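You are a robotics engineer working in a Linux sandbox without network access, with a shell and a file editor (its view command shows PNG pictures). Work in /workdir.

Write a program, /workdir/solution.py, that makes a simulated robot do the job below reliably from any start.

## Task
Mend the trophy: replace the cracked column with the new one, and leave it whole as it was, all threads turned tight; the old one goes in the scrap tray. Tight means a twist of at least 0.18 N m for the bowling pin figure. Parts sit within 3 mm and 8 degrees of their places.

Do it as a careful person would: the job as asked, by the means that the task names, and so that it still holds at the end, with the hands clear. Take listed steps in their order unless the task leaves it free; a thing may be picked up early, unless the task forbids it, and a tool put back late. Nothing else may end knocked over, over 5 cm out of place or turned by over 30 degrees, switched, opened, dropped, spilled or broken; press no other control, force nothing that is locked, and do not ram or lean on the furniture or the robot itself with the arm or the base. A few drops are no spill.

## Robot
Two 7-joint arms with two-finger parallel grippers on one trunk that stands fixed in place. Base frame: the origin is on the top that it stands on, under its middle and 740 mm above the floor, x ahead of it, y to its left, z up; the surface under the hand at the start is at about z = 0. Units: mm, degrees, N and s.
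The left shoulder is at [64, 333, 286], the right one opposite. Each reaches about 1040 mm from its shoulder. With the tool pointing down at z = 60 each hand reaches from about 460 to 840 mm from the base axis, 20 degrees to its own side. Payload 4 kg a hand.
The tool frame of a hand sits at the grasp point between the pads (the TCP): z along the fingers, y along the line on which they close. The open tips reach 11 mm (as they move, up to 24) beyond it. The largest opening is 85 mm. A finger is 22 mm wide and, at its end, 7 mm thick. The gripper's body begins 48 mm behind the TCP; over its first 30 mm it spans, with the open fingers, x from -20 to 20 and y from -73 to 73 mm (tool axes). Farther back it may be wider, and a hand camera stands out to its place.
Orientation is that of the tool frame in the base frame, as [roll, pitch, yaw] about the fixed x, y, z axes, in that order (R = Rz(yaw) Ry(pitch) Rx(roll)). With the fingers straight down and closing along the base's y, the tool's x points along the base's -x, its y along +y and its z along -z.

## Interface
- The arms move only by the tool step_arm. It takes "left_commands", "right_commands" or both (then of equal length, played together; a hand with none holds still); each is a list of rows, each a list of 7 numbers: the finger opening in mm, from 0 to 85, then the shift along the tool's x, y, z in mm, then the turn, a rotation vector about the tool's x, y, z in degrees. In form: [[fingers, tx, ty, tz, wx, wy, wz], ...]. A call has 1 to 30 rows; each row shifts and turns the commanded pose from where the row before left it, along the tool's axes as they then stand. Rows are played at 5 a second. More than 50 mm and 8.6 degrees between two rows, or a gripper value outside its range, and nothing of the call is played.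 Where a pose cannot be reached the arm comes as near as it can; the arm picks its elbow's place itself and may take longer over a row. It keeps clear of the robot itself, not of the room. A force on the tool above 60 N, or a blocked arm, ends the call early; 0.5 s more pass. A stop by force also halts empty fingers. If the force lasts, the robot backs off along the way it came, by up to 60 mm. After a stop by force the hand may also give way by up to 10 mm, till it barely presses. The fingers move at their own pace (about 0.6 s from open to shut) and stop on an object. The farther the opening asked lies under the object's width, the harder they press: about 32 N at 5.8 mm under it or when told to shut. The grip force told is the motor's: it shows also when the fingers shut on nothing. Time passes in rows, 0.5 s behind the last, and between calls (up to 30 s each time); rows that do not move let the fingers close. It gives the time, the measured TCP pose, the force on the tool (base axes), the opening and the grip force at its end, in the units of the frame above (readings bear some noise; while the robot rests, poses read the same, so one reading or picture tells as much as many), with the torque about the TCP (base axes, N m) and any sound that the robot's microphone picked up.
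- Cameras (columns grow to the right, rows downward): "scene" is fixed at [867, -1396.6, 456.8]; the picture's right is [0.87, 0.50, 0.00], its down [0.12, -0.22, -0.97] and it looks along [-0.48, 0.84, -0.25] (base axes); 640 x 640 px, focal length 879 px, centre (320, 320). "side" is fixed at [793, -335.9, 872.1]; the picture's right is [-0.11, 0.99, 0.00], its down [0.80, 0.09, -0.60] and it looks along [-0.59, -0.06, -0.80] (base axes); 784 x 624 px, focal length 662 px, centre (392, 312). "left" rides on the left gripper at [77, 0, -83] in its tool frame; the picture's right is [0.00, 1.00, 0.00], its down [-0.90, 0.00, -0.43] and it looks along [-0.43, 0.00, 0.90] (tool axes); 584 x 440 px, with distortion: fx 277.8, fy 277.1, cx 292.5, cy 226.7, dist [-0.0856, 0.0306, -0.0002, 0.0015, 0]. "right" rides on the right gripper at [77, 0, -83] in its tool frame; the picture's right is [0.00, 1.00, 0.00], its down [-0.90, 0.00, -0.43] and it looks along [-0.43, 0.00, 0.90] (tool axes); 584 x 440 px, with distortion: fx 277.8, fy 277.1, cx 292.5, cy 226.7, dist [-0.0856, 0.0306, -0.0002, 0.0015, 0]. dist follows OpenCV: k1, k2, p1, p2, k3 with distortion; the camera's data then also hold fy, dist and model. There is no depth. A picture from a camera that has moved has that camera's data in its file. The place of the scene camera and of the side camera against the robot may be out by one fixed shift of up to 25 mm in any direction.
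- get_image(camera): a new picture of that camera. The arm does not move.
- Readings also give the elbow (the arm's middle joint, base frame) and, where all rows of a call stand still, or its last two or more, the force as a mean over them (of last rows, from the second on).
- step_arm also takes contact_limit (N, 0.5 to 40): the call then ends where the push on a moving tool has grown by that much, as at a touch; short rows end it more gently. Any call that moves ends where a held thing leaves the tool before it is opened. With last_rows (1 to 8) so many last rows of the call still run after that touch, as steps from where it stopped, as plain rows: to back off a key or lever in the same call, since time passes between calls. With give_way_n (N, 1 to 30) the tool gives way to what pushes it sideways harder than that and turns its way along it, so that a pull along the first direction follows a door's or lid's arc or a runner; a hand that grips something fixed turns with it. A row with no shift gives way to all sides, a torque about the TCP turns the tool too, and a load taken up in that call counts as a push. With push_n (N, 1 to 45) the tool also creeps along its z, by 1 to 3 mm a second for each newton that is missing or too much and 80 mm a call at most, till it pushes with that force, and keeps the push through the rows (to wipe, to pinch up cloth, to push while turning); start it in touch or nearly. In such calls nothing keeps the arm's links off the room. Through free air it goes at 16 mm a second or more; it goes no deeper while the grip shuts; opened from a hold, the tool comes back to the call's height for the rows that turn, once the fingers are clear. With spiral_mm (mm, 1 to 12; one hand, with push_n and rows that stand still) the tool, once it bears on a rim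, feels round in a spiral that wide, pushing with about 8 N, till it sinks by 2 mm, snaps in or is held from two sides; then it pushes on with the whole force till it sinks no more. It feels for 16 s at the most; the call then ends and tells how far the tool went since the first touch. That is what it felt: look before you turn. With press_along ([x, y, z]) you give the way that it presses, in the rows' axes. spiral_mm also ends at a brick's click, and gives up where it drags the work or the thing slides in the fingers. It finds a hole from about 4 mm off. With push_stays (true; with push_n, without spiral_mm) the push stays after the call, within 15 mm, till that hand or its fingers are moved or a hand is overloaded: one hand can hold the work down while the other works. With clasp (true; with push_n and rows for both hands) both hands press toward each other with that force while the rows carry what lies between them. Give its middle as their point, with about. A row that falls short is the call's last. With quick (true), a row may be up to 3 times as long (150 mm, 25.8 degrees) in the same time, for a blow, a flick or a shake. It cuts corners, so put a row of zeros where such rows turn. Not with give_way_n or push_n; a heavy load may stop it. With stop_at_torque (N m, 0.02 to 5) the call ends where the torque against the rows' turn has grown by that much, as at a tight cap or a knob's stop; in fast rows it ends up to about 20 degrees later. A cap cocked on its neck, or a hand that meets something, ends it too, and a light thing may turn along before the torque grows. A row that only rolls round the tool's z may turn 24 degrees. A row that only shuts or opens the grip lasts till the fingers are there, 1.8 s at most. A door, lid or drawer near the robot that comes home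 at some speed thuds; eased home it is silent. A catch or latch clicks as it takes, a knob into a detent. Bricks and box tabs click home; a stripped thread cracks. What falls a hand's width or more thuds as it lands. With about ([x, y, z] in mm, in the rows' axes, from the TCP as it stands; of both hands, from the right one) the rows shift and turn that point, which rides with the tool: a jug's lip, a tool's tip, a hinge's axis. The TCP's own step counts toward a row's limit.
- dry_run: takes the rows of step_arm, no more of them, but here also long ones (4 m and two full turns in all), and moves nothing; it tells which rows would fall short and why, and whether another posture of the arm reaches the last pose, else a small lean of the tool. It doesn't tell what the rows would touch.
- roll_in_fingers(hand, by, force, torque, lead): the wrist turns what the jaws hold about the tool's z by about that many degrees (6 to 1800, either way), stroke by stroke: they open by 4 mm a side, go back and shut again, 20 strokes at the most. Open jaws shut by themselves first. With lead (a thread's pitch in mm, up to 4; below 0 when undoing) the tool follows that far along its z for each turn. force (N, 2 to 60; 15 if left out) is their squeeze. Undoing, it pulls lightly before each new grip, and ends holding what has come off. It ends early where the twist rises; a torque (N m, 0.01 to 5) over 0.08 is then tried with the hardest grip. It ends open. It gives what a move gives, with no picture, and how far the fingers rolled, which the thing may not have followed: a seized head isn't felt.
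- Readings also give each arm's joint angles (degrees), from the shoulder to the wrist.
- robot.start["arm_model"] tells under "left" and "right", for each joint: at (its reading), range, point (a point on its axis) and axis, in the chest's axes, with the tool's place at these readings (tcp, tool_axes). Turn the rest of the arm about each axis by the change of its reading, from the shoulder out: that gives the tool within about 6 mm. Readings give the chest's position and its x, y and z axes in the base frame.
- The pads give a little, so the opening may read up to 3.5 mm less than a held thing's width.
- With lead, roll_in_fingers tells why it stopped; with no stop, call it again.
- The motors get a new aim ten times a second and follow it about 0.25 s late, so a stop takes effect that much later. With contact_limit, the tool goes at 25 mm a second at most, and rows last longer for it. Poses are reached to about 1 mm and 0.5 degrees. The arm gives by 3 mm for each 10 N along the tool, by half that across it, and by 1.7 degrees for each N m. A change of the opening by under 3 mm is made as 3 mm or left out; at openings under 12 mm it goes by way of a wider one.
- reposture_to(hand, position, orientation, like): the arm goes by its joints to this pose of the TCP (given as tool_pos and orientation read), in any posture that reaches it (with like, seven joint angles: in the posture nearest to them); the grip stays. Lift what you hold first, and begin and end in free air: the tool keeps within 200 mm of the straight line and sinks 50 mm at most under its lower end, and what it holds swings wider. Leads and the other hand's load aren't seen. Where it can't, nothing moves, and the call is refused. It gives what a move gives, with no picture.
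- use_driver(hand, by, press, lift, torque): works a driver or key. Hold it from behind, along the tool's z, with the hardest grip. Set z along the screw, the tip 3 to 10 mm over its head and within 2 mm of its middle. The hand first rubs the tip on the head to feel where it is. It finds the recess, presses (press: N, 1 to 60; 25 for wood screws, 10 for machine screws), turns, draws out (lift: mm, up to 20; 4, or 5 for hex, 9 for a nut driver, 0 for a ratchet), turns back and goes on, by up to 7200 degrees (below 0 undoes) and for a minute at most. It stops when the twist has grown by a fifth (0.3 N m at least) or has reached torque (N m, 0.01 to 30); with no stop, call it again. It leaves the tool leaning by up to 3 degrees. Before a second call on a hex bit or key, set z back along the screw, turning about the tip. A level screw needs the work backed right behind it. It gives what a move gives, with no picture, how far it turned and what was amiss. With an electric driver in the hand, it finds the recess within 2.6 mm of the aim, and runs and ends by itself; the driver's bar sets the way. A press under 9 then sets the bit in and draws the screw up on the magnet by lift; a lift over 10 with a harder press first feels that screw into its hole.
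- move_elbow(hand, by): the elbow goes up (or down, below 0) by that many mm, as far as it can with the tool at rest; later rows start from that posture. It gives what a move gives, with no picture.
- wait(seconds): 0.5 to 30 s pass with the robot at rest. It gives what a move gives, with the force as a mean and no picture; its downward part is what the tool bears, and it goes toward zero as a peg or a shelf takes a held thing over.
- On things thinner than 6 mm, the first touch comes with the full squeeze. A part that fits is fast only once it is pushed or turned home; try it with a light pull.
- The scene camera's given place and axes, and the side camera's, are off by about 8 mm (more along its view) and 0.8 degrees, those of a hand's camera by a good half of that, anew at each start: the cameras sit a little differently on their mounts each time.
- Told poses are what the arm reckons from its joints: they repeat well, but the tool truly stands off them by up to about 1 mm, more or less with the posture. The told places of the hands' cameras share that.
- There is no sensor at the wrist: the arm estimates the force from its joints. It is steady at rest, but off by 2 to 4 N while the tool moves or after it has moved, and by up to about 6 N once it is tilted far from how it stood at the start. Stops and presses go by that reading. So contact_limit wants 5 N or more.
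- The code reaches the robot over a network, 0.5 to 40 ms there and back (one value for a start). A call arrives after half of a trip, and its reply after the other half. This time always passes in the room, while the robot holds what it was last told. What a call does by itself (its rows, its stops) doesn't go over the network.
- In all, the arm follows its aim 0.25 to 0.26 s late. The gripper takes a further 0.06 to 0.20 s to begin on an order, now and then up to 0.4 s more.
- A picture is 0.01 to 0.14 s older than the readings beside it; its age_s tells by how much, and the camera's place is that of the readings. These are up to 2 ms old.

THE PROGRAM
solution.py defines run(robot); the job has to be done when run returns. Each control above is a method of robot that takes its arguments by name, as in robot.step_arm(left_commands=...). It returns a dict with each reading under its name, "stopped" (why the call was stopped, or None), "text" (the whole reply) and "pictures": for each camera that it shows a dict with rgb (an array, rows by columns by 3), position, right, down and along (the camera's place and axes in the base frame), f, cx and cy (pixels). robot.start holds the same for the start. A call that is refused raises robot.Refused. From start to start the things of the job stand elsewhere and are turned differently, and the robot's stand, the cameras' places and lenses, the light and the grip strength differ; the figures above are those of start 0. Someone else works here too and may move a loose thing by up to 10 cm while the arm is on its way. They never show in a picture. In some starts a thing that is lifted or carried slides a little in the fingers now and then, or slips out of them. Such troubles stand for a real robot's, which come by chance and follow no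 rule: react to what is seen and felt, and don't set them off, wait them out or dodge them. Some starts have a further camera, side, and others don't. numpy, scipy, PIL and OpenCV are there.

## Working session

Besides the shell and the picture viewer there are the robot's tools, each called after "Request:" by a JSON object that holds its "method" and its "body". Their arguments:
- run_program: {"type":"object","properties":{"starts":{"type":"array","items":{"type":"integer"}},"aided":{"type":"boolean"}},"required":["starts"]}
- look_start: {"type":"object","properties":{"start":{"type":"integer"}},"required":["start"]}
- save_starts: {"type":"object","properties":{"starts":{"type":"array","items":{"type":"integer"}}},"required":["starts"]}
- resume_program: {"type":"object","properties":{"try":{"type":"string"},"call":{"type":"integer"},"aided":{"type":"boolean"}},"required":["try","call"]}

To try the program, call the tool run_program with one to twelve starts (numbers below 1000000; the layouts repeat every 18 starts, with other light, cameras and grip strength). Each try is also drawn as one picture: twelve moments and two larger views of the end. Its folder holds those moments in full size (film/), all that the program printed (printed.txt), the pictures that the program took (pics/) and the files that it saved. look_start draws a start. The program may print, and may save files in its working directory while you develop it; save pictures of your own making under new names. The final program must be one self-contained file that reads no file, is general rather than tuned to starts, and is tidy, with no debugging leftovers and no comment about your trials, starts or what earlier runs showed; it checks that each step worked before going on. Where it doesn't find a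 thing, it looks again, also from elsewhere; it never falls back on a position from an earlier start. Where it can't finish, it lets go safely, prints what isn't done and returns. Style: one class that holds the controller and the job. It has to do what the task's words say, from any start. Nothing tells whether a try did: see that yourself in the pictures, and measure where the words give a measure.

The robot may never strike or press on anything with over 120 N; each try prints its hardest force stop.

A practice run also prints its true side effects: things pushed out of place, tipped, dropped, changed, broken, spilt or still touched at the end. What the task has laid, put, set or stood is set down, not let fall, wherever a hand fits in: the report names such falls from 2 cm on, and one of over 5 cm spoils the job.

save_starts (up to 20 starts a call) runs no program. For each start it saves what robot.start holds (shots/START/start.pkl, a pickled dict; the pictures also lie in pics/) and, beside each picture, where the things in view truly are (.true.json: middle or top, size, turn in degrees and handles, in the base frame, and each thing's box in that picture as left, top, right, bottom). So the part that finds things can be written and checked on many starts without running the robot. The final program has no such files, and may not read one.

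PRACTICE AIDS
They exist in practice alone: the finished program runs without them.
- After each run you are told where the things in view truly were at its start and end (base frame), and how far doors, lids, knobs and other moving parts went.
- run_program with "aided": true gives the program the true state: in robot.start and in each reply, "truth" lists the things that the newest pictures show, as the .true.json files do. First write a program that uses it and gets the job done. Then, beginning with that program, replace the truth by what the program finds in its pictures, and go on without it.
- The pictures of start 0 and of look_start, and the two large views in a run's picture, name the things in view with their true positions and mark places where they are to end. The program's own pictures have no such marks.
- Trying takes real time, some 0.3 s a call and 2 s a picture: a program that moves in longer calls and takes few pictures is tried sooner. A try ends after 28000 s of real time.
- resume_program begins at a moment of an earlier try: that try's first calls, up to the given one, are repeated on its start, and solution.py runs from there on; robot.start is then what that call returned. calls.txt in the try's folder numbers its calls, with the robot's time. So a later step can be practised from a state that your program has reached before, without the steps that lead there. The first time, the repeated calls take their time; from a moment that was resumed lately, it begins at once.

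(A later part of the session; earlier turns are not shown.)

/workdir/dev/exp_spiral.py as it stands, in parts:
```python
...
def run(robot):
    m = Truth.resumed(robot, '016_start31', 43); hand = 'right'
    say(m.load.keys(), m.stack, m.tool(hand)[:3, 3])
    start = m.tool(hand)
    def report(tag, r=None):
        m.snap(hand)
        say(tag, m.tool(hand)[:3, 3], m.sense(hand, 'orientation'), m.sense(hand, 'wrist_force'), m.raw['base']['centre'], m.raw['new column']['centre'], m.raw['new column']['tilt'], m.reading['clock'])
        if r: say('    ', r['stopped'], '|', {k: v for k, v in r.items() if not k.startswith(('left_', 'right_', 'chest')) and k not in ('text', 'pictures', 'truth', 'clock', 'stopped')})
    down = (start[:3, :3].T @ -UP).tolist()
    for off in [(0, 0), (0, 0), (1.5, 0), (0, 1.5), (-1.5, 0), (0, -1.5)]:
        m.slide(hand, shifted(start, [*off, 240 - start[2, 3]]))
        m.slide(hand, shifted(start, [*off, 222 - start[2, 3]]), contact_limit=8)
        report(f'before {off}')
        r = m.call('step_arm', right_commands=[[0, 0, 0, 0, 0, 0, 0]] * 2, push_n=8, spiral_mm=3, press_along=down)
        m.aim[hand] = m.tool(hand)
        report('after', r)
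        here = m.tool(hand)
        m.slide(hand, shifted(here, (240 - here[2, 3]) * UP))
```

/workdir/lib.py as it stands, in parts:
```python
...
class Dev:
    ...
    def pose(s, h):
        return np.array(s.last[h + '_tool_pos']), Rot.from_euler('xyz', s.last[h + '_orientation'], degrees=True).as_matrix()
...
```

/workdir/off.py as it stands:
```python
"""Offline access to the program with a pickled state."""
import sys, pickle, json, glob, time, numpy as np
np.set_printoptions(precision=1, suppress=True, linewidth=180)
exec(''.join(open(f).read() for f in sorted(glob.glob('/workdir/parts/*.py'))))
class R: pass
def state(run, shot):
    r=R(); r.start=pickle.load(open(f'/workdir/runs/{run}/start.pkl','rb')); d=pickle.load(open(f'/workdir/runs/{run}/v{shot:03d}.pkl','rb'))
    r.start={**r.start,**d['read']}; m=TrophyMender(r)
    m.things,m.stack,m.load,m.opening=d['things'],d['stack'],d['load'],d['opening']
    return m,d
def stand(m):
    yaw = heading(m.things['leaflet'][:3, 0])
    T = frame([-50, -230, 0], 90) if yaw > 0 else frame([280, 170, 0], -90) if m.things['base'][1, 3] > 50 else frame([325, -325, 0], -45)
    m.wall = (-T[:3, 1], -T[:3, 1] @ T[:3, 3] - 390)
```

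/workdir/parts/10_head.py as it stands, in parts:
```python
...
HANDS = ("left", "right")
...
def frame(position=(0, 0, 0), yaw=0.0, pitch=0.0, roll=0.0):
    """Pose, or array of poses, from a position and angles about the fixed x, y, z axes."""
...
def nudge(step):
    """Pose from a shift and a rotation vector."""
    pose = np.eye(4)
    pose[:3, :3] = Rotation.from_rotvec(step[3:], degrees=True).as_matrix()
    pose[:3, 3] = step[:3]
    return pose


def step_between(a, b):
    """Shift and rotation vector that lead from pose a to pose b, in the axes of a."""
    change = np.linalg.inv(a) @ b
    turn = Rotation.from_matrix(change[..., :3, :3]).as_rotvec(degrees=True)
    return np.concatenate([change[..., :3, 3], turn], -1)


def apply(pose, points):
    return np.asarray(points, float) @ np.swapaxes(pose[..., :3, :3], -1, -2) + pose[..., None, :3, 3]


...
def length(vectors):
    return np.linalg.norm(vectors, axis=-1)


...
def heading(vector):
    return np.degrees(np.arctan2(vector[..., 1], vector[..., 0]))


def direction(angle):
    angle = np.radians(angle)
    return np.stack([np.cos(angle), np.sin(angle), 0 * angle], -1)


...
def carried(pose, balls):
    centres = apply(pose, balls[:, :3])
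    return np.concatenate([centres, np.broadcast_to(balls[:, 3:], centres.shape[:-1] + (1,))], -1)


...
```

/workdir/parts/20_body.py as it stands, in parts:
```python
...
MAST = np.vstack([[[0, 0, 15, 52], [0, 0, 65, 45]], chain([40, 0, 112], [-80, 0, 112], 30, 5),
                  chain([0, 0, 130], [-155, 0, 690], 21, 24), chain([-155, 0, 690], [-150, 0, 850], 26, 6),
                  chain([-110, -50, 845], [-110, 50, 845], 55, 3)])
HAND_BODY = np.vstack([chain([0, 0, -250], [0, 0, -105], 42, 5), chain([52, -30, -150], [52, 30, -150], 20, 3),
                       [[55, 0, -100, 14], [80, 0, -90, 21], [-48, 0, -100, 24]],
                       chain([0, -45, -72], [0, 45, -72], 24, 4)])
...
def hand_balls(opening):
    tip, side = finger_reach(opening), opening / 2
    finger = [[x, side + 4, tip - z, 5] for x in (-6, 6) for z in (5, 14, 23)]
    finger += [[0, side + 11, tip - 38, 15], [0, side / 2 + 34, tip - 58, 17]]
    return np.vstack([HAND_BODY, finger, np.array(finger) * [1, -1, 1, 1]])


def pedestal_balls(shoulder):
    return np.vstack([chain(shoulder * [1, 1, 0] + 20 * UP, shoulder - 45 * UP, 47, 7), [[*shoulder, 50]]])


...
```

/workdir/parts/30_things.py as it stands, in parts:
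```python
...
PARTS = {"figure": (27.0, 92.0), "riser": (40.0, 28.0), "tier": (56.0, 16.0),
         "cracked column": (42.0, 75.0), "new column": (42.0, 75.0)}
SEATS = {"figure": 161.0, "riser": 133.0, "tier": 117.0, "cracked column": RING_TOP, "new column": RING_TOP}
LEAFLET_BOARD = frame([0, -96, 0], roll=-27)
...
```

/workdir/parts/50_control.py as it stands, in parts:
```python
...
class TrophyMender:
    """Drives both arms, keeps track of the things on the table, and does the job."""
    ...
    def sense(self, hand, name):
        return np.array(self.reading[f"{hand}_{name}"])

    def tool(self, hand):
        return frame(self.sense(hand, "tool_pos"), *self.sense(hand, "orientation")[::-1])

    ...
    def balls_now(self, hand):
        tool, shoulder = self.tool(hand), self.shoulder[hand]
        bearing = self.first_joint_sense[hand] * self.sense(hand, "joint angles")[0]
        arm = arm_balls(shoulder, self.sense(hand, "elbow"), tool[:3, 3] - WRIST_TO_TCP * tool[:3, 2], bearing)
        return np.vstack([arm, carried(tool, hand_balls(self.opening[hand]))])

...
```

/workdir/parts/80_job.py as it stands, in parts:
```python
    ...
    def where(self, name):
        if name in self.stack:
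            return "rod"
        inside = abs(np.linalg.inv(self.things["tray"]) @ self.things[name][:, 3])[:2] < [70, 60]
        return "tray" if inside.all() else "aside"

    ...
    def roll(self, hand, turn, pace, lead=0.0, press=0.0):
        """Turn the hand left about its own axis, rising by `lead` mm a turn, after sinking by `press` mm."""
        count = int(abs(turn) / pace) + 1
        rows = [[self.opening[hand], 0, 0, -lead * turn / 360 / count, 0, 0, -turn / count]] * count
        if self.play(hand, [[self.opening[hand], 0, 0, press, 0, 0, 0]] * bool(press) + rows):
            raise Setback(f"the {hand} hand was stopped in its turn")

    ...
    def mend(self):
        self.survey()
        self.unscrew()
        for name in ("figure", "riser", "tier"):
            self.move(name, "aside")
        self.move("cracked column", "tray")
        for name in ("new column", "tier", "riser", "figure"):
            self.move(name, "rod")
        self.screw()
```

View /tmp/a.png

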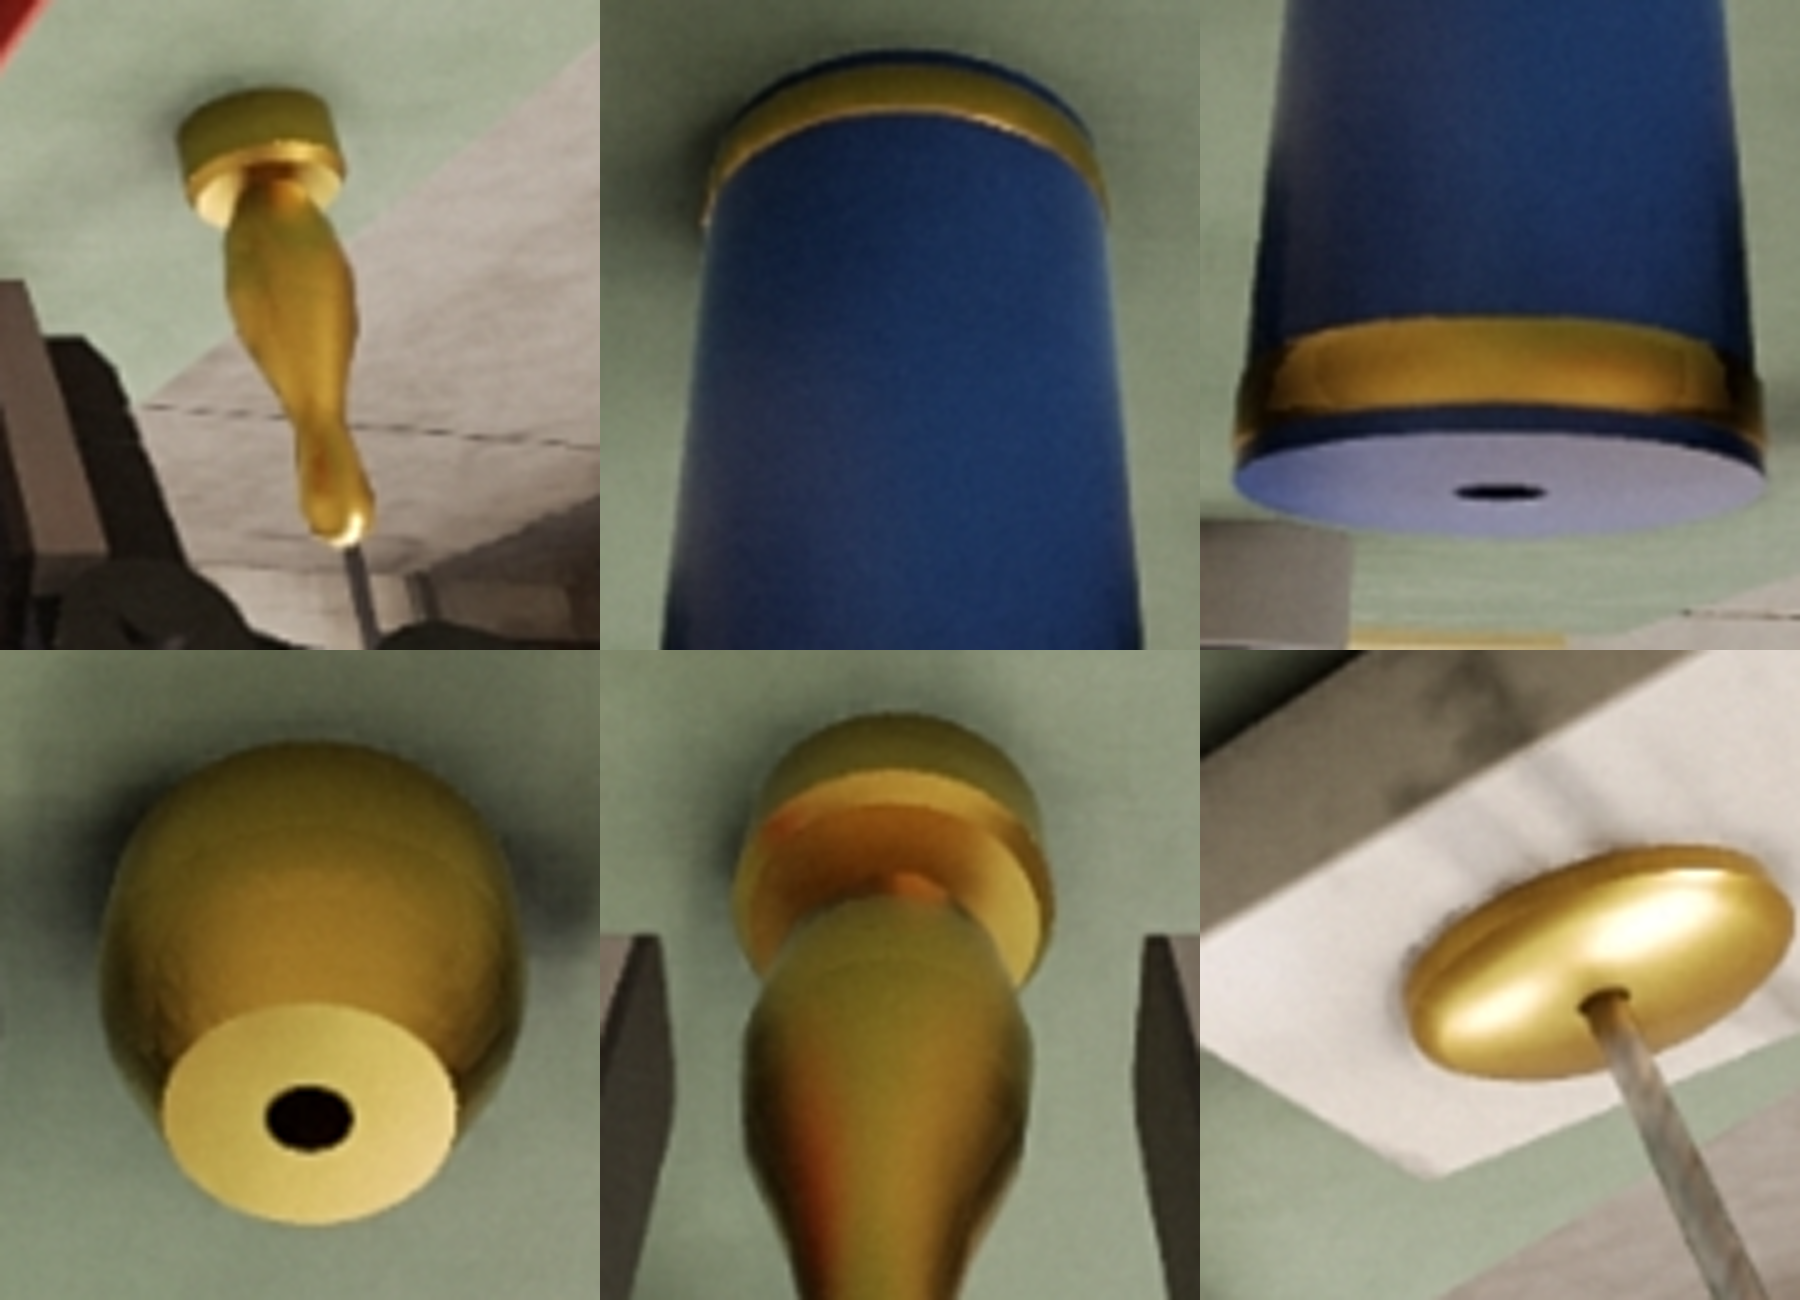

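```bash
cd /workdir; cat > parts/40_vision.py <<'EOF'
# --------------------------------------------------------------------------------------- vision

WHITE, GOLD, BLUE, RED, GREEN = range(5)

ROUND = direction(np.arange(0, 360, 11.25))[:, :2]
SQUARE = np.array([[1.0, 1], [-1, 1], [-1, -1], [1, -1]])
TRAY_RIM = np.vstack([corner * [60, 50] + 10 * direction(90 * k + np.arange(0, 91, 30))[:, :2]
                      for k, corner in enumerate(SQUARE)]) / 70

# A solid is a cross-section scaled along a profile of (radius, height), from the foot's middle to the top's.
Solid = namedtuple("Solid", "colour section profile pose", defaults=[np.eye(4)])
Edges = namedtuple("Edges", "point tangent normals sharp colour")
View = namedtuple("View", "camera pose lens rgb tints")

COLUMN = [Solid(BLUE, ROUND, [(0, 0), (21, 0), (21, 75), (3.7, 75), (3.7, 60)]),
          Solid(GOLD, ROUND, [(21, 2), (21.5, 2), (21.5, 8), (21, 8)]),
          Solid(GOLD, ROUND, [(21, 67), (21.5, 67), (21.5, 73), (21, 73)])]
SOLIDS = {
    "base": [Solid(WHITE, SQUARE, [(0, 0), (52.5, 0), (52.5, 34), (0, 34)]),
             Solid(GOLD, ROUND, [(0, 34), (27, 34), (27, 38), (22, 42), (0, 42)]),
             Solid(WHITE, ROUND[::2], [(3, 42), (3, 172), (2, 173), (0, 173)])],
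    "tray": [Solid(RED, TRAY_RIM, [(0, 0), (66, 0), (70, 35), (67, 35), (64, 4), (0, 4)])],
    "leaflet": [Solid(WHITE, SQUARE * [1, 0.005], [(0, 0), (210, 0), (210, 298), (0, 298)], LEAFLET_BOARD)],
    "tier": [Solid(WHITE, SQUARE, [(0, 0), (28, 0), (28, 16), (3.7, 16), (3.7, 0)])],
    "riser": [Solid(GOLD, ROUND, [(0, 0), (18, 0), (20, 6), (20, 14), (17, 22), (12, 28), (3.7, 28), (3.7, 10)])],
    "figure": [Solid(GOLD, ROUND, [(0, 0), (17, 0), (17, 14), (15, 17), (7.5, 17), (10.5, 26), (13, 36), (13, 44),
                                   (10.5, 54), (7, 63), (5, 71), (5.5, 78), (7, 84), (6, 89), (3.5, 91.5), (0, 92)])],
    "cracked column": COLUMN, "new column": COLUMN,
}


def unit(vectors):
    return vectors / length(vectors)[..., None]


def solid_edges(solid):
    """Points along the edges of a solid's mesh, each with the normals of the two faces that meet there."""
    radii, heights = np.array(solid.profile, float).T
    corners = np.dstack([radii[:, None, None] * solid.section, heights[:, None] + np.zeros(len(solid.section))])
    corners = apply(solid.pose, corners)
    onward = np.roll(corners, -1, 1)
    normals = unit(np.cross(onward[:-1] - corners[1:], onward[1:] - corners[:-1]))
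    rims = np.stack([corners[1:-1], onward[1:-1], normals[:-1], normals[1:]], -2)
    ribs = np.stack([corners[:-1], corners[1:], np.roll(normals, 1, 1), normals], -2)
    edges = np.vstack([rims.reshape(-1, 4, 3), ribs.reshape(-1, 4, 3)])
    edges = edges[(edges[:, 2] * edges[:, 3]).sum(-1) < 0.9999]
    counts = np.ceil(length(edges[:, 1] - edges[:, 0]) / (2.5 + radii.max() / 15)).astype(int)
    share = np.concatenate([(np.arange(count) + 0.5) / count for count in counts])[:, None]
    start, end, one, other = np.moveaxis(np.repeat(edges, counts, 0), 1, 0)
    return Edges(start + share * (end - start), unit(end - start), np.stack([one, other], 1),
                 (one * other).sum(-1) < 0.75, np.full(len(share), solid.colour))


def edges_of(solids):
    return Edges(*map(np.concatenate, zip(*map(solid_edges, solids))))


def within(solid, points):
    """Which points lie well inside a solid."""
    local = apply(np.linalg.inv(solid.pose), points)
    radii, heights = np.array(solid.profile, float).T
    outer = slice(heights.argmax() + 1)
    radius = np.interp(local[..., 2], heights[outer], radii[outer])
    flat = abs(local[..., :2]) / solid.section.max(0)
    spread = flat.max(-1) if len(solid.section) == 4 else length(flat)
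    return (spread < radius - 0.7) & (local[..., 2] > heights[0] + 0.3) & (local[..., 2] < heights.max() - 0.3)


def project(view, points):
    """Pixel coordinates of points; those outside the picture are not a number."""
    fx, fy, cx, cy, k1, k2, p1, p2, k3 = view.lens
    x, y, z = np.moveaxis((points - view.pose[:3, 3]) @ view.pose[:3, :3], -1, 0)
    x, y = x / np.maximum(z, 1), y / np.maximum(z, 1)
    square = x * x + y * y
    gain = 1 + square * (k1 + square * (k2 + square * k3))
    column = cx + fx * (x * gain + 2 * p1 * x * y + p2 * (square + 2 * x * x))
    row = cy + fy * (y * gain + 2 * p2 * x * y + p1 * (square + 2 * y * y))
    height, width = view.rgb.shape[:2]
    inside = (z > 10) & (column > 1) & (column < width - 2) & (row > 1) & (row < height - 2)
    return np.where(inside[..., None], np.stack([column, row], -1), np.nan)


def tint_at(view, points, colour):
    """How much the picture has a colour at some points; not a number where it does not show them."""
    pixels = project(view, points)
    column, row = np.moveaxis(np.nan_to_num(pixels + 0.5).astype(int), -1, 0)
    return view.tints[row, column, colour] + 0 * pixels[..., 0]


EOF
cat > vlib.py <<'EOF'
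from off import *
import os
RUNS16=[f'016_start{s}' for s in (30,31,32,33,34,35,36,37,38,39,41,42)]
def load(run,shot):
    d=pickle.load(open(f'/workdir/runs/{run}/v{shot:03d}.pkl','rb')); d['pic']['rgb']=cv2.imdecode(d['pic']['rgb'],1); d['shot']=shot; d['run']=run; return d
def shots(run): return sorted(int(f[-7:-4]) for f in glob.glob(f'/workdir/runs/{run}/v*.pkl'))
def rawview(d):
    p=d['pic']; pose=np.eye(4); pose[:3]=np.c_[p['right'],p['down'],p['along'],p['position']]
    return View(d['cam'],pose,(p['f'],p.get('fy',p['f']),p['cx'],p['cy'],*p.get('dist',[0]*5)),p['rgb'].astype(np.float32),None)
NAMES = {'trophy base': 'base', 'column': 'new column', 'marble tier': 'tier', 'trophy riser': 'riser', 'bowling pin figure': 'figure',
         'cracked column': 'cracked column', 'trophy leaflet': 'leaflet', 'scrap tray': 'tray'}
def truth(d):
    out={}
    for t in d['truth'] or []:
        if t['name'] in NAMES and 'centre' in t:
            n=NAMES[t['name']]; z=t['centre'][2]-PARTS[n][1]/2 if n in PARTS else 0
            if n in PARTS and not any(n==v[0] for v in d['load'].values()):
                for zz in (0,4,42,117,133,161):
                    if abs(z-zz)<0.7: z=zz
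            out[n]=frame([*t['centre'][:2],z],t['yaw'])
    return out
EOF
cat > t_col.py <<'EOF'
from vlib import *
import matplotlib; matplotlib.use('Agg'); import matplotlib.pyplot as plt
EOF
python3 t_col.py; cat > t_col.py <<'EOF'
from vlib import *
rng=np.random.default_rng(0)
out={}
for run in RUNS16+['014_start22','014_start25','014_start27','014_start19','011_start15']:
    for s in shots(run):
        d=load(run,s)
        if d['cam'] not in HANDS: continue
        v=rawview(d); T=truth(d); rgb=cv2.GaussianBlur(v.rgb,(0,0),0.8)
        L=np.log(rgb+4); u=L[...,0]-L[...,1]; w=L[...,2]-L[...,1]
        g=(u<-0.03)&(w<-0.05)&(rgb[...,1]>40)
        out.setdefault((run,d['cam'],'table'),[]).append([np.median(u[g]),np.median(w[g]),np.median(rgb[...,1][g]),g.mean()])
        for n,pts in (('tier',[[12,12,16],[-12,12,16],[12,-12,16],[-12,-12,16]]),('new column',[[0,0,30],[0,0,45],[0,0,20]]),('riser',[[0,0,8]]),('figure',[[0,0,35],[0,0,45]]),('tray',[[40,30,4],[-40,-30,4]])):
            if n in T and (n=='tray' or T[n][2,3]<1):
                px=project(v,apply(T[n],pts))
                for x,y in px[np.isfinite(px[:,0])].astype(int):
                    if y<270: out.setdefault((run,d['cam'],n),[]).append([u[y,x],w[y,x],rgb[y,x,1],0])
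np.set_printoptions(precision=2)
for n in ('table','tier','new column','riser','figure','tray'):
    print(n)
    for k,v in out.items():
        if k[2]==n and len(v)>8:
            v=np.array(v); q=np.percentile(v,[10,50,90],axis=0)
            print('  ',k[0][-2:],k[1][0],len(v),'u',q[:,0],'v',q[:,1],'G',q[:,2].round(), v[:,3].min().round(2) if n=='table' else '')
EOF
python3 t_col.py
```

```text
table
   30 r 68 u [-0.11 -0.1  -0.09] v [-0.12 -0.11 -0.09] G [162. 172. 183.] 0.25
   31 l 41 u [-0.05 -0.05 -0.04] v [-0.24 -0.23 -0.22] G [109. 116. 124.] 0.2
   31 r 38 u [-0.08 -0.07 -0.06] v [-0.22 -0.21 -0.18] G [109. 124. 134.] 0.22
   32 r 69 u [-0.06 -0.06 -0.05] v [-0.22 -0.21 -0.2 ] G [131. 141. 149.] 0.24
   33 r 69 u [-0.05 -0.05 -0.04] v [-0.25 -0.25 -0.24] G [131. 141. 151.] 0.17
   34 l 72 u [-0.05 -0.05 -0.05] v [-0.19 -0.18 -0.18] G [118. 132. 139.] 0.13
   35 l 55 u [-0.05 -0.05 -0.04] v [-0.23 -0.22 -0.21] G [113. 120. 129.] 0.11
   35 r 24 u [-0.05 -0.04 -0.04] v [-0.22 -0.22 -0.21] G [104. 117. 123.] 0.27
   36 r 72 u [-0.04 -0.03 -0.03] v [-0.27 -0.26 -0.24] G [ 82. 112. 127.] 0.0
   37 r 74 u [-0.06 -0.06 -0.05] v [-0.18 -0.17 -0.15] G [131. 143. 151.] 0.28
   38 r 69 u [-0.08 -0.07 -0.06] v [-0.16 -0.15 -0.14] G [122. 136. 144.] 0.26
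   39 r 75 u [-0.09 -0.09 -0.07] v [-0.18 -0.17 -0.13] G [140. 151. 167.] 0.3
   41 r 69 u [-0.11 -0.11 -0.09] v [-0.14 -0.13 -0.11] G [152. 161. 175.] 0.27
   42 l 69 u [-0.04 -0.04 -0.04] v [-0.26 -0.24 -0.23] G [119. 132. 140.] 0.02
   22 r 70 u [-0.1 -0.1 -0.1] v [-0.19 -0.18 -0.17] G [124. 130. 139.] 0.24
   25 l 34 u [-0.06 -0.06 -0.05] v [-0.23 -0.22 -0.22] G [131. 141. 148.] 0.25
   25 r 43 u [-0.06 -0.06 -0.05] v [-0.21 -0.2  -0.19] G [139. 146. 157.] 0.34
   27 l 37 u [-0.09 -0.09 -0.08] v [-0.19 -0.18 -0.18] G [107. 117. 126.] 0.27
   27 r 39 u [-0.09 -0.08 -0.08] v [-0.2  -0.19 -0.17] G [111. 119. 125.] 0.33
   19 r 20 u [-0.1  -0.1  -0.09] v [-0.14 -0.14 -0.13] G [121. 125. 134.] 0.29
   15 r 189 u [-0.09 -0.09 -0.08] v [-0.19 -0.19 -0.18] G [123. 131. 141.] 0.3
tier
   30 r 30 u [0.01 0.01 0.02] v [-0.02 -0.02 -0.01] G [190. 209. 224.] 
   32 r 32 u [0.04 0.05 0.05] v [-0.06 -0.05 -0.05] G [189. 197. 218.] 
   33 r 31 u [0.06 0.07 0.07] v [-0.09 -0.09 -0.07] G [201. 221. 233.] 
   34 l 34 u [0.06 0.07 0.08] v [-0.05 -0.05 -0.04] G [187. 195. 206.] 
   35 l 11 u [0.05 0.07 0.07] v [-0.08 -0.06 -0.05] G [164. 176. 185.] 
   35 r 14 u [0.07 0.07 0.09] v [-0.1  -0.07 -0.06] G [133. 170. 180.] 
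   36 r 38 u [0.12 0.12 0.13] v [-0.1  -0.09 -0.08] G [170. 193. 214.] 
   37 r 43 u [0.04 0.05 0.05] v [-0.05 -0.04 -0.03] G [196. 209. 221.] 
   38 r 32 u [0.03 0.03 0.04] v [-0.04 -0.03 -0.02] G [172. 181. 195.] 
   39 r 23 u [-0.04  0.02  0.03] v [-0.12 -0.04 -0.02] G [158. 196. 201.] 
   41 r 28 u [0.   0.02 0.02] v [-0.03 -0.02 -0.01] G [207. 229. 254.] 
   42 l 20 u [0.08 0.08 0.09] v [-0.09 -0.07 -0.07] G [188. 197. 222.] 
   22 r 16 u [0.03 0.03 0.03] v [-0.05 -0.05 -0.04] G [167. 181. 191.] 
   22 l 12 u [0.05 0.05 0.06] v [-0.05 -0.05 -0.04] G [175. 182. 189.] 
   25 r 44 u [0.05 0.05 0.06] v [-0.07 -0.05 -0.05] G [192. 202. 215.] 
   27 r 29 u [0.04 0.05 0.06] v [-0.06 -0.04 -0.03] G [149. 164. 175.] 
   15 r 21 u [0.01 0.02 0.02] v [-0.03 -0.03 -0.02] G [185. 208. 236.] 
new column
   30 r 71 u [-0.6  -0.49 -0.33] v [0.41 0.55 0.61] G [ 60.  79. 101.] 
   31 l 12 u [-0.37 -0.03  0.02] v [0.03 0.17 0.42] G [ 34.  49. 156.] 
   31 r 20 u [-0.49 -0.47  0.02] v [0.05 0.47 0.5 ] G [30. 36. 62.] 
   32 r 41 u [-0.56 -0.51 -0.06] v [0.11 0.53 0.58] G [48. 69. 86.] 
   33 r 25 u [-0.51 -0.42 -0.07] v [0.08 0.45 0.49] G [42. 48. 81.] 
   34 l 47 u [-0.47 -0.4  -0.09] v [0.24 0.47 0.53] G [ 39.  48. 106.] 
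   35 l 42 u [-0.55 -0.38 -0.1 ] v [0.28 0.58 0.64] G [42. 69. 79.] 
   35 r 9 u [-0.41 -0.34 -0.15] v [0.27 0.52 0.63] G [40. 67. 71.] 
   36 r 67 u [-0.45 -0.27  0.17] v [-0.31  0.47  0.53] G [45. 76. 91.] 
   37 r 49 u [-0.53 -0.45 -0.35] v [0.43 0.54 0.62] G [39. 45. 86.] 
   38 r 75 u [-0.53 -0.41  0.13] v [-0.25  0.56  0.6 ] G [48. 65. 99.] 
   39 r 47 u [-0.53 -0.41  0.  ] v [-0.03  0.47  0.55] G [ 46.  63. 127.] 
   41 r 55 u [-0.58 -0.52 -0.23] v [0.26 0.56 0.6 ] G [ 59.  68. 100.] 
   42 l 68 u [-0.41 -0.36  0.15] v [-0.14  0.44  0.53] G [51. 76. 92.] 
   42 r 9 u [-0.45 -0.44 -0.41] v [0.52 0.53 0.55] G [82. 84. 92.] 
   22 l 9 u [-0.58 -0.54 -0.26] v [0.42 0.56 0.59] G [49. 52. 67.] 
   22 r 27 u [-0.64 -0.6  -0.23] v [0.31 0.6  0.63] G [40. 46. 69.] 
   25 l 16 u [-0.42 -0.25 -0.01] v [0.04 0.33 0.44] G [ 43.  94. 136.] 
   25 r 22 u [-0.5  -0.45 -0.01] v [0.03 0.48 0.53] G [ 45.  67. 112.] 
   27 l 51 u [-0.63 -0.5  -0.2 ] v [0.25 0.59 0.64] G [53. 68. 87.] 
   27 r 40 u [-0.58 -0.48 -0.1 ] v [0.16 0.54 0.59] G [39. 66. 89.] 
   19 r 17 u [-0.5  -0.27 -0.08] v [0.2  0.46 0.63] G [40. 73. 98.] 
   15 r 32 u [-0.56 -0.51  0.01] v [0.   0.52 0.57] G [ 38.  41. 108.] 
riser
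   30 r 16 u [0.16 0.19 0.21] v [-1.   -0.98 -0.92] G [118. 126. 145.] 
   33 r 12 u [0.14 0.31 0.32] v [-1.11 -1.08 -0.41] G [108. 116. 213.] 
   34 l 10 u [0.14 0.25 0.33] v [-1.08 -1.04 -0.36] G [ 93. 100. 194.] 
   35 r 10 u [0.23 0.36 0.42] v [-1.13 -1.07 -0.99] G [ 68.  77. 121.] 
   36 r 12 u [0.3  0.32 0.35] v [-1.1  -1.02 -0.96] G [ 98. 107. 123.] 
   37 r 14 u [-0.04  0.27  0.32] v [-1.12 -1.02  0.17] G [ 65.  99. 122.] 
   38 r 15 u [0.21 0.25 0.26] v [-1.11 -1.   -0.96] G [ 97. 105. 112.] 
   39 r 16 u [0.08 0.12 0.24] v [-0.96 -0.44 -0.29] G [119. 165. 192.] 
   41 r 13 u [0.   0.05 0.22] v [-0.88 -0.24 -0.1 ] G [129. 217. 255.] 
   22 r 9 u [0.22 0.24 0.26] v [-1.15 -1.09 -1.06] G [72. 81. 99.] 
   25 r 9 u [0.27 0.28 0.28] v [-1.07 -1.04 -1.01] G [ 99. 108. 112.] 
   27 r 12 u [0.23 0.27 0.33] v [-1.04 -1.01 -0.97] G [ 76.  91. 109.] 
   15 r 16 u [0.18 0.25 0.27] v [-1.11 -1.07 -0.72] G [ 83.  90. 138.] 
figure
   32 r 17 u [0.12 0.21 0.25] v [-1.11 -1.05 -0.88] G [ 74.  81. 103.] 
   33 r 19 u [0.18 0.2  0.3 ] v [-1.24 -1.2  -1.1 ] G [ 76.  89. 109.] 
   34 l 10 u [0.17 0.2  0.21] v [-1.21 -1.12 -0.99] G [73. 79. 84.] 
   39 r 11 u [0.1  0.25 0.25] v [-1.11 -1.02 -1.01] G [ 81. 111. 119.] 
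   41 r 12 u [0.08 0.14 0.22] v [-1.12 -1.05 -1.  ] G [79. 84. 99.] 
   42 l 32 u [0.22 0.26 0.31] v [-1.17 -1.13 -1.09] G [79. 89. 99.] 
   22 r 20 u [0.09 0.12 0.25] v [-1.2  -1.14 -1.08] G [74. 81. 89.] 
   25 r 20 u [0.15 0.19 0.25] v [-1.17 -1.11 -1.04] G [ 83.  89. 110.] 
   27 r 14 u [0.11 0.17 0.22] v [-1.13 -0.96 -0.73] G [68. 79. 91.] 
tray
   31 l 33 u [0.7  1.01 1.06] v [-0.19 -0.16 -0.08] G [36. 43. 53.] 
   31 r 27 u [0.64 0.67 0.8 ] v [-0.1  -0.08 -0.06] G [46. 57. 78.] 
   32 r 43 u [0.82 0.93 1.02] v [-0.23 -0.17 -0.13] G [56. 65. 73.] 
   33 r 57 u [0.14 0.95 1.04] v [-0.24 -0.18 -0.08] G [48. 58. 75.] 
   34 l 11 u [0.17 0.68 0.87] v [-0.32 -0.11 -0.05] G [48. 75. 91.] 
   35 l 39 u [0.83 1.08 1.17] v [-0.24 -0.19 -0.13] G [32. 46. 55.] 
   35 r 15 u [0.89 1.05 1.12] v [-0.23 -0.14 -0.12] G [32. 37. 54.] 
   36 r 9 u [0.66 0.84 0.97] v [-0.94 -0.16 -0.14] G [52. 62. 90.] 
   37 r 24 u [0.56 1.01 1.04] v [-0.25 -0.2   0.04] G [ 47.  54. 101.] 
   38 r 62 u [0.56 0.84 0.9 ] v [-0.14 -0.11 -0.07] G [55. 64. 82.] 
   39 r 27 u [0.55 0.67 0.85] v [-0.13 -0.12  0.11] G [ 57.  92. 103.] 
   42 l 47 u [0.71 0.92 1.07] v [-0.22 -0.2  -0.16] G [49. 61. 82.] 
   27 l 28 u [0.69 0.91 1.11] v [-0.17 -0.15 -0.09] G [38. 53. 73.] 
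   27 r 17 u [0.29 0.75 0.89] v [-0.12 -0.1   0.13] G [51. 73. 87.] 
   15 r 71 u [0.73 0.81 1.  ] v [-0.19 -0.12 -0.09] G [45. 53. 69.] Traceback (most recent call last):
  File "/workdir/t_col.py", line 2, in <module>
    import matplotlib; matplotlib.use('Agg'); import matplotlib.pyplot as plt
    ^^^^^^^^^^^^^^^^^
ModuleNotFoundError: No module named 'matplotlib'
```

```bash
cd /workdir; python3 - <<'EOF'
p='/workdir/parts/40_vision.py'; s=open(p).read()
s=s.replace('''Edges = namedtuple("Edges", "point tangent normals sharp colour")
View = namedtuple("View", "camera pose lens rgb tints")
''','''Edges = namedtuple("Edges", "point stretch normals sharp colour")
View = namedtuple("View", "hand pose lens rgb tints robot")
Sighting = namedtuple("Sighting", "pose support")
''')
a=s.index('def solid_edges'); b=s.index('def edges_of')
s=s[:a]+'''def ramp(values, low, high):
    return np.clip((values - low) / (high - low), 0, 1)


def solid_edges(solid):
    """Points along the convex edges of a solid's mesh, each with the normals of the two faces that meet there."""
    radii, heights = np.array(solid.profile, float).T
    corners = np.dstack([radii[:, None, None] * solid.section, heights[:, None] + np.zeros(len(solid.section))])
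    corners = apply(solid.pose, corners)
    onward = np.roll(corners, -1, 1)
    normals = unit(np.cross(onward[:-1] - corners[1:], onward[1:] - corners[:-1]))
    rims = np.stack([corners[1:-1], corners[1:-1] - onward[1:-1], normals[:-1], normals[1:]], -2)
    ribs = np.stack([corners[1:], corners[1:] - corners[:-1], normals, np.roll(normals, 1, 1)], -2)
    edges = np.vstack([rims.reshape(-1, 4, 3), ribs.reshape(-1, 4, 3)])
    edges = edges[(np.cross(edges[:, 2], edges[:, 3]) * edges[:, 1]).sum(-1) * -1 > 1e-3]
    counts = np.ceil(length(edges[:, 1]) / (2.5 + radii.max() / 15)).astype(int)
    share = np.concatenate([(np.arange(count) + 0.5) / count for count in counts])[:, None]
    end, span, one, other = np.moveaxis(np.repeat(edges, counts, 0), 1, 0)
    return Edges(end - share * span, span / np.repeat(counts, counts)[:, None], np.stack([one, other], 1),
                 (one * other).sum(-1) < 0.75, np.full(len(share), solid.colour))


'''+s[b:]
s+='''def tints_of(rgb):
    """How white, gold, blue, red and green each pixel is, judged against the table's green."""
    logs = np.log(cv2.GaussianBlur(rgb, (0, 0), 0.8) + 4)
    red, light, blue = logs[..., 0] - logs[..., 1], logs[..., 1], logs[..., 2] - logs[..., 1]
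    table = (abs(red + blue + 0.33) < 0.18) & (abs(red - blue - 0.13) < 0.25) & (light > 4)
    red, light, blue = (plane - np.median(np.append(plane[table], usual))
                        for plane, usual in ((red, -0.07), (light, 4.9), (blue, -0.2)))
    gold, bluish, reddish = ramp(-blue, 0.12, 0.35), ramp(blue - red, 0.15, 0.4), ramp(red, 0.35, 0.55)
    plain = (1 - gold) * (1 - bluish) * (1 - reddish) * ramp(light, -0.9, -0.6)
    pale = ramp(red + np.maximum(blue, 0) / 2, 0.06, 0.12)
    return np.dstack([plain * pale, gold, bluish, reddish * (1 - gold), plain * (1 - pale)])


def outline(view, edges, poses, creases=False):
    """The edge points that a view shows of a thing at each of some poses, unless something hides them.

    Gives the index of the pose and of the point, its place, the way outward across the picture (as long as
    one pixel), the length of edge that it stands for in pixels, and whether it is on the silhouette.
    """
    eyes = (np.linalg.inv(poses) @ view.pose[:, 3])[:, :3]
    front = np.tensordot(eyes, edges.normals, (1, 2)) > (edges.normals * edges.point[:, None]).sum(-1)
    border = front[..., 0] != front[..., 1]
    which, index = np.nonzero(border | (creases & edges.sharp & front[..., 0]))
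    sight = eyes[which] - edges.point[index]
    across = np.cross(edges.stretch[index], unit(sight))
    pixel = length(sight) / view.lens[0]
    outward = unit(across) * (pixel * np.where((across * edges.normals[index].sum(1)).sum(-1) < 0, -1, 1))[:, None]
    points, outward = np.einsum("nij,knj->kni", poses[which, :3, :3], np.array([edges.point[index], outward]))
    return which, index, points + poses[which, :3, 3], outward, length(across) / pixel, border[which, index]


def contrast(views, solids, poses, reach):
    """How well a thing's colours stand out along its outline at each pose, `reach` mm to either side."""
    edges = edges_of(solids)
    gain, total = np.zeros((2, len(poses)))
    for view in views:
        for first in range(0, len(poses), 500):
            which, index, points, outward, size, _ = outline(view, edges, poses[first:first + 500])
            inner, outer = (tint_at(view, points + side * unit(outward), edges.colour[index]) for side in (-reach, reach))
            gain += np.bincount(first + which, np.nan_to_num(size * (inner - outer)), len(poses))
            total += np.bincount(first + which, size * np.isfinite(inner - outer), len(poses))
    return gain / (total + 0.3 * total.max() + 1)


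def hidden(view, points, solids):
    """Which points lie behind the robot or behind one of some solids."""
    way = unit(view.pose[:3, 3] - points)
    distance = length(view.pose[:3, 3] - points)[:, None]
    along = np.clip(((view.robot[:, :3] - points[:, None]) * way[:, None]).sum(-1), 0, distance)
    behind = (length(points[:, None] + along[..., None] * way[:, None] - view.robot[:, :3]) < view.robot[:, 3]).any(1)
    rays = points[:, None] + np.minimum(np.r_[1.5, 3:270:4], distance)[..., None] * way[:, None]
    for solid in solids:
        behind |= within(solid, rays).any(1)
    return behind


def find_edges(view, points, outward, colours, border, reach):
    """Seek the picture's edge within `reach` pixels across each point: its offset, and how clear it is."""
    offsets = np.arange(-reach - 2, reach + 2.1, 0.5)
    line = points[:, None] + offsets[:, None] * outward[:, None]
    pixels = np.nan_to_num(project(view, line)).astype(np.float32)
    rgb = cv2.remap(view.rgb, pixels, None, cv2.INTER_LINEAR)
    slope = length(rgb[:, 5:-3] - rgb[:, 3:-5]) / (rgb[:, 4:-4].mean(-1) + 60)
    tint = np.nan_to_num(tint_at(view, line, colours[:, None]))
    merit = slope * (0.3 + np.maximum(tint[:, :-8] - tint[:, 8:], 0) * border[:, None])
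    merit *= np.exp(-(offsets[4:-4] / reach) ** 2 / 2)
    peaks = (slope[:, 1:-1] >= slope[:, :-2]) & (slope[:, 1:-1] > slope[:, 2:])
    best = (merit[:, 1:-1] * peaks).argmax(1)
    before, peak, after = np.take_along_axis(slope, best[:, None] + np.arange(3), 1).T
    shift = np.clip((before - after) / np.minimum(before - 2 * peak + after, -1e-6) / 4, -0.25, 0.25)
    return offsets[best + 5] + shift, ramp(peak, 0.03, 0.12) * peaks.any(1)


def moved(solids, pose):
    return [solid._replace(pose=pose @ solid.pose) for solid in solids]


def fit(views, solids, pose, doubt, screens, reach=6, mount_doubt=(0,) * 6):
    """Move a thing, and with `mount_doubt` the camera, until its edges lie on those of the pictures.

    `doubt` is how far it may be out in each shift and turn. Gives its pose, the share of its edges that were
    found there, and the correction to the camera's pose.
    """
    edges, start, mount = edges_of(solids), pose, np.eye(4)
    scale = np.r_[doubt, mount_doubt] * np.tile([1, 1, 1] + [np.radians(1)] * 3, 2)
    for reach in (reach, reach, max(reach / 2, 3), 3, 2, 2):
        rows, offsets, weights, sizes = [], [], [], []
        for view in views:
            view = view._replace(pose=view.pose @ mount)
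            _, index, points, outward, size, border = outline(view, edges, pose[None], reach <= 3)
            shown = np.isfinite(project(view, points + (reach + 2) * outward) + project(view, points - (reach + 2) * outward))[:, 0]
            shown[shown] = ~hidden(view, points[shown], screens + moved(solids, pose))
            if shown.any():
                points, outward, size = points[shown], outward[shown], np.minimum(size[shown], 4)
                offset, clear = find_edges(view, points, outward, edges.colour[index[shown]], border[shown], reach)
                per_mm = outward / length(outward)[:, None] ** 2
                rows.append(np.hstack([sign * vectors @ body[:3, :3] for sign, body in ((1, pose), (-1, view.pose))
                                       for vectors in (per_mm, np.cross(points - body[:3, 3], per_mm))]))
                offsets, weights, sizes = offsets + [offset], weights + [clear * size], sizes + [size]
        if not rows:
            return start, 0.0, np.eye(4)
        rows, offsets, weights = np.vstack(rows) * scale, np.concatenate(offsets), np.concatenate(weights)
        so_far = np.r_[step_between(start, pose), step_between(np.eye(4), mount)] / np.maximum(np.r_[doubt, mount_doubt], 1e-6)
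        step = np.zeros(12)
        for spread in np.geomspace(reach / 2, max(reach / 6, 0.5), 6):
            weighted = rows.T * weights / (1 + ((offsets - rows @ step) / spread) ** 2) ** 2 / 12
            step = np.linalg.solve(weighted @ rows + np.eye(12), weighted @ offsets - so_far)
        change = step * np.r_[doubt, mount_doubt]
        pose, mount = pose @ nudge(change[:6]), mount @ nudge(change[6:])
    found = weights @ (abs(offsets - rows @ step) < 0.9)
    return pose, found / (np.concatenate(sizes).sum() + 30), mount


'''
open(p,'w').write(s)
p='/workdir/vlib.py'; s=open(p).read()
s=s.replace("p['rgb'].astype(np.float32),None)","p['rgb'].astype(np.float32),tints_of(p['rgb'].astype(np.float32)),robot_balls(d))")
s+='''
_starts={}
def mender(d):
    if d['run'] not in _starts: _starts[d['run']]=pickle.load(open(f"/workdir/runs/{d['run']}/start.pkl",'rb'))
    r=R(); r.start={**_starts[d['run']],**d['read']}; m=TrophyMender(r); m.things,m.stack,m.load,m.opening=dict(d['things']),list(d['stack']),dict(d['load']),d['opening']
    return m
def robot_balls(d):
    m=mender(d); hand=d['cam']
    if hand not in HANDS: return MAST
    fingers=carried(m.tool(hand),hand_balls(float(m.sense(hand,'finger_gap')))[len(HAND_BODY):])
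    return np.vstack([MAST,fingers,m.balls_now(m.other(hand))]+[pedestal_balls(m.shoulder[h]) for h in HANDS])
def draw(view,solids,pose,screens,k=4,box=None,im=None):
    e=edges_of(solids); _,index,pts,outw,size,border=outline(view,e,pose[None],True)
    px=project(view,pts); ok=np.isfinite(px[:,0]); hid=hidden(view,pts,screens+moved(solids,pose)); ok&=~hid
    if box is None:
        c=(px[ok].min(0)+px[ok].max(0))/2 if ok.any() else np.array([292,220]); h=max((px[ok].max(0)-px[ok].min(0)).max()/2+10,30) if ok.any() else 200
        k=300/h; box=c-h
    A=np.array([[k,0,-k*box[0]],[0,k,-k*box[1]]]); im=cv2.warpAffine(view.rgb[...,::-1].astype(np.uint8),A,(600,600),flags=cv2.INTER_CUBIC)
    for p,b in zip(px[ok],border[ok]): cv2.circle(im,tuple(((p-box)*k*16).astype(int)),18,(255,0,255) if b else (255,255,0),-1,cv2.LINE_AA,4)
    return im
def sheet(ims,cols,out='/tmp/a.png',w=None):
    ims=list(ims)
    while len(ims)%cols: ims.append(0*ims[0])
    im=np.vstack([np.hstack(ims[i:i+cols]) for i in range(0,len(ims),cols)])
    if w: im=cv2.resize(im,None,fx=w/im.shape[1],fy=w/im.shape[1],interpolation=cv2.INTER_AREA)
    cv2.imwrite(out,im)
def group(T,stack):
    base=T['base']; return SOLIDS['base']+[s for n in stack for s in moved(SOLIDS[n],frame([0,0,SEATS[n]],heading(T[n][:3,0])-heading(base[:3,0]) if n in T else 0))]
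def tintim(v):
    return np.clip(v.tints@np.array([[255,255,255],[0,200,255],[255,60,0],[0,0,255],[0,140,0]],np.float32),0,255).astype(np.uint8)
'''
open(p,'w').write(s)
EOF
cat > t1.py <<'EOF'
from vlib import *
e=edges_of(SOLIDS['tier']); print(len(e.point), e.point[:3], e.normals[:1], [ (n,len(edges_of(SOLIDS[n]).point)) for n in SOLIDS])
ims=[]
for run,s in [('016_start31',1),('016_start31',5),('016_start36',2),('016_start30',5),('016_start32',34),('016_start32',43),('016_start42',30),('016_start41',48)]:
    v=rawview(load(run,s)); ims+=[v.rgb[...,::-1].astype(np.uint8),tintim(v)]
sheet(ims,4,w=1900)
EOF
python3 t1.py
```

```text
16 [[28. 28. 14.]
 [28. 28. 10.]
 [28. 28.  6.]] [[[ 0.  1.  0.]
  [ 1. -0.  0.]]] [('base', 920), ('tray', 150), ('leaflet', 76), ('tier', 16), ('riser', 352), ('figure', 1120), ('cracked column', 768), ('new column', 768)]
```

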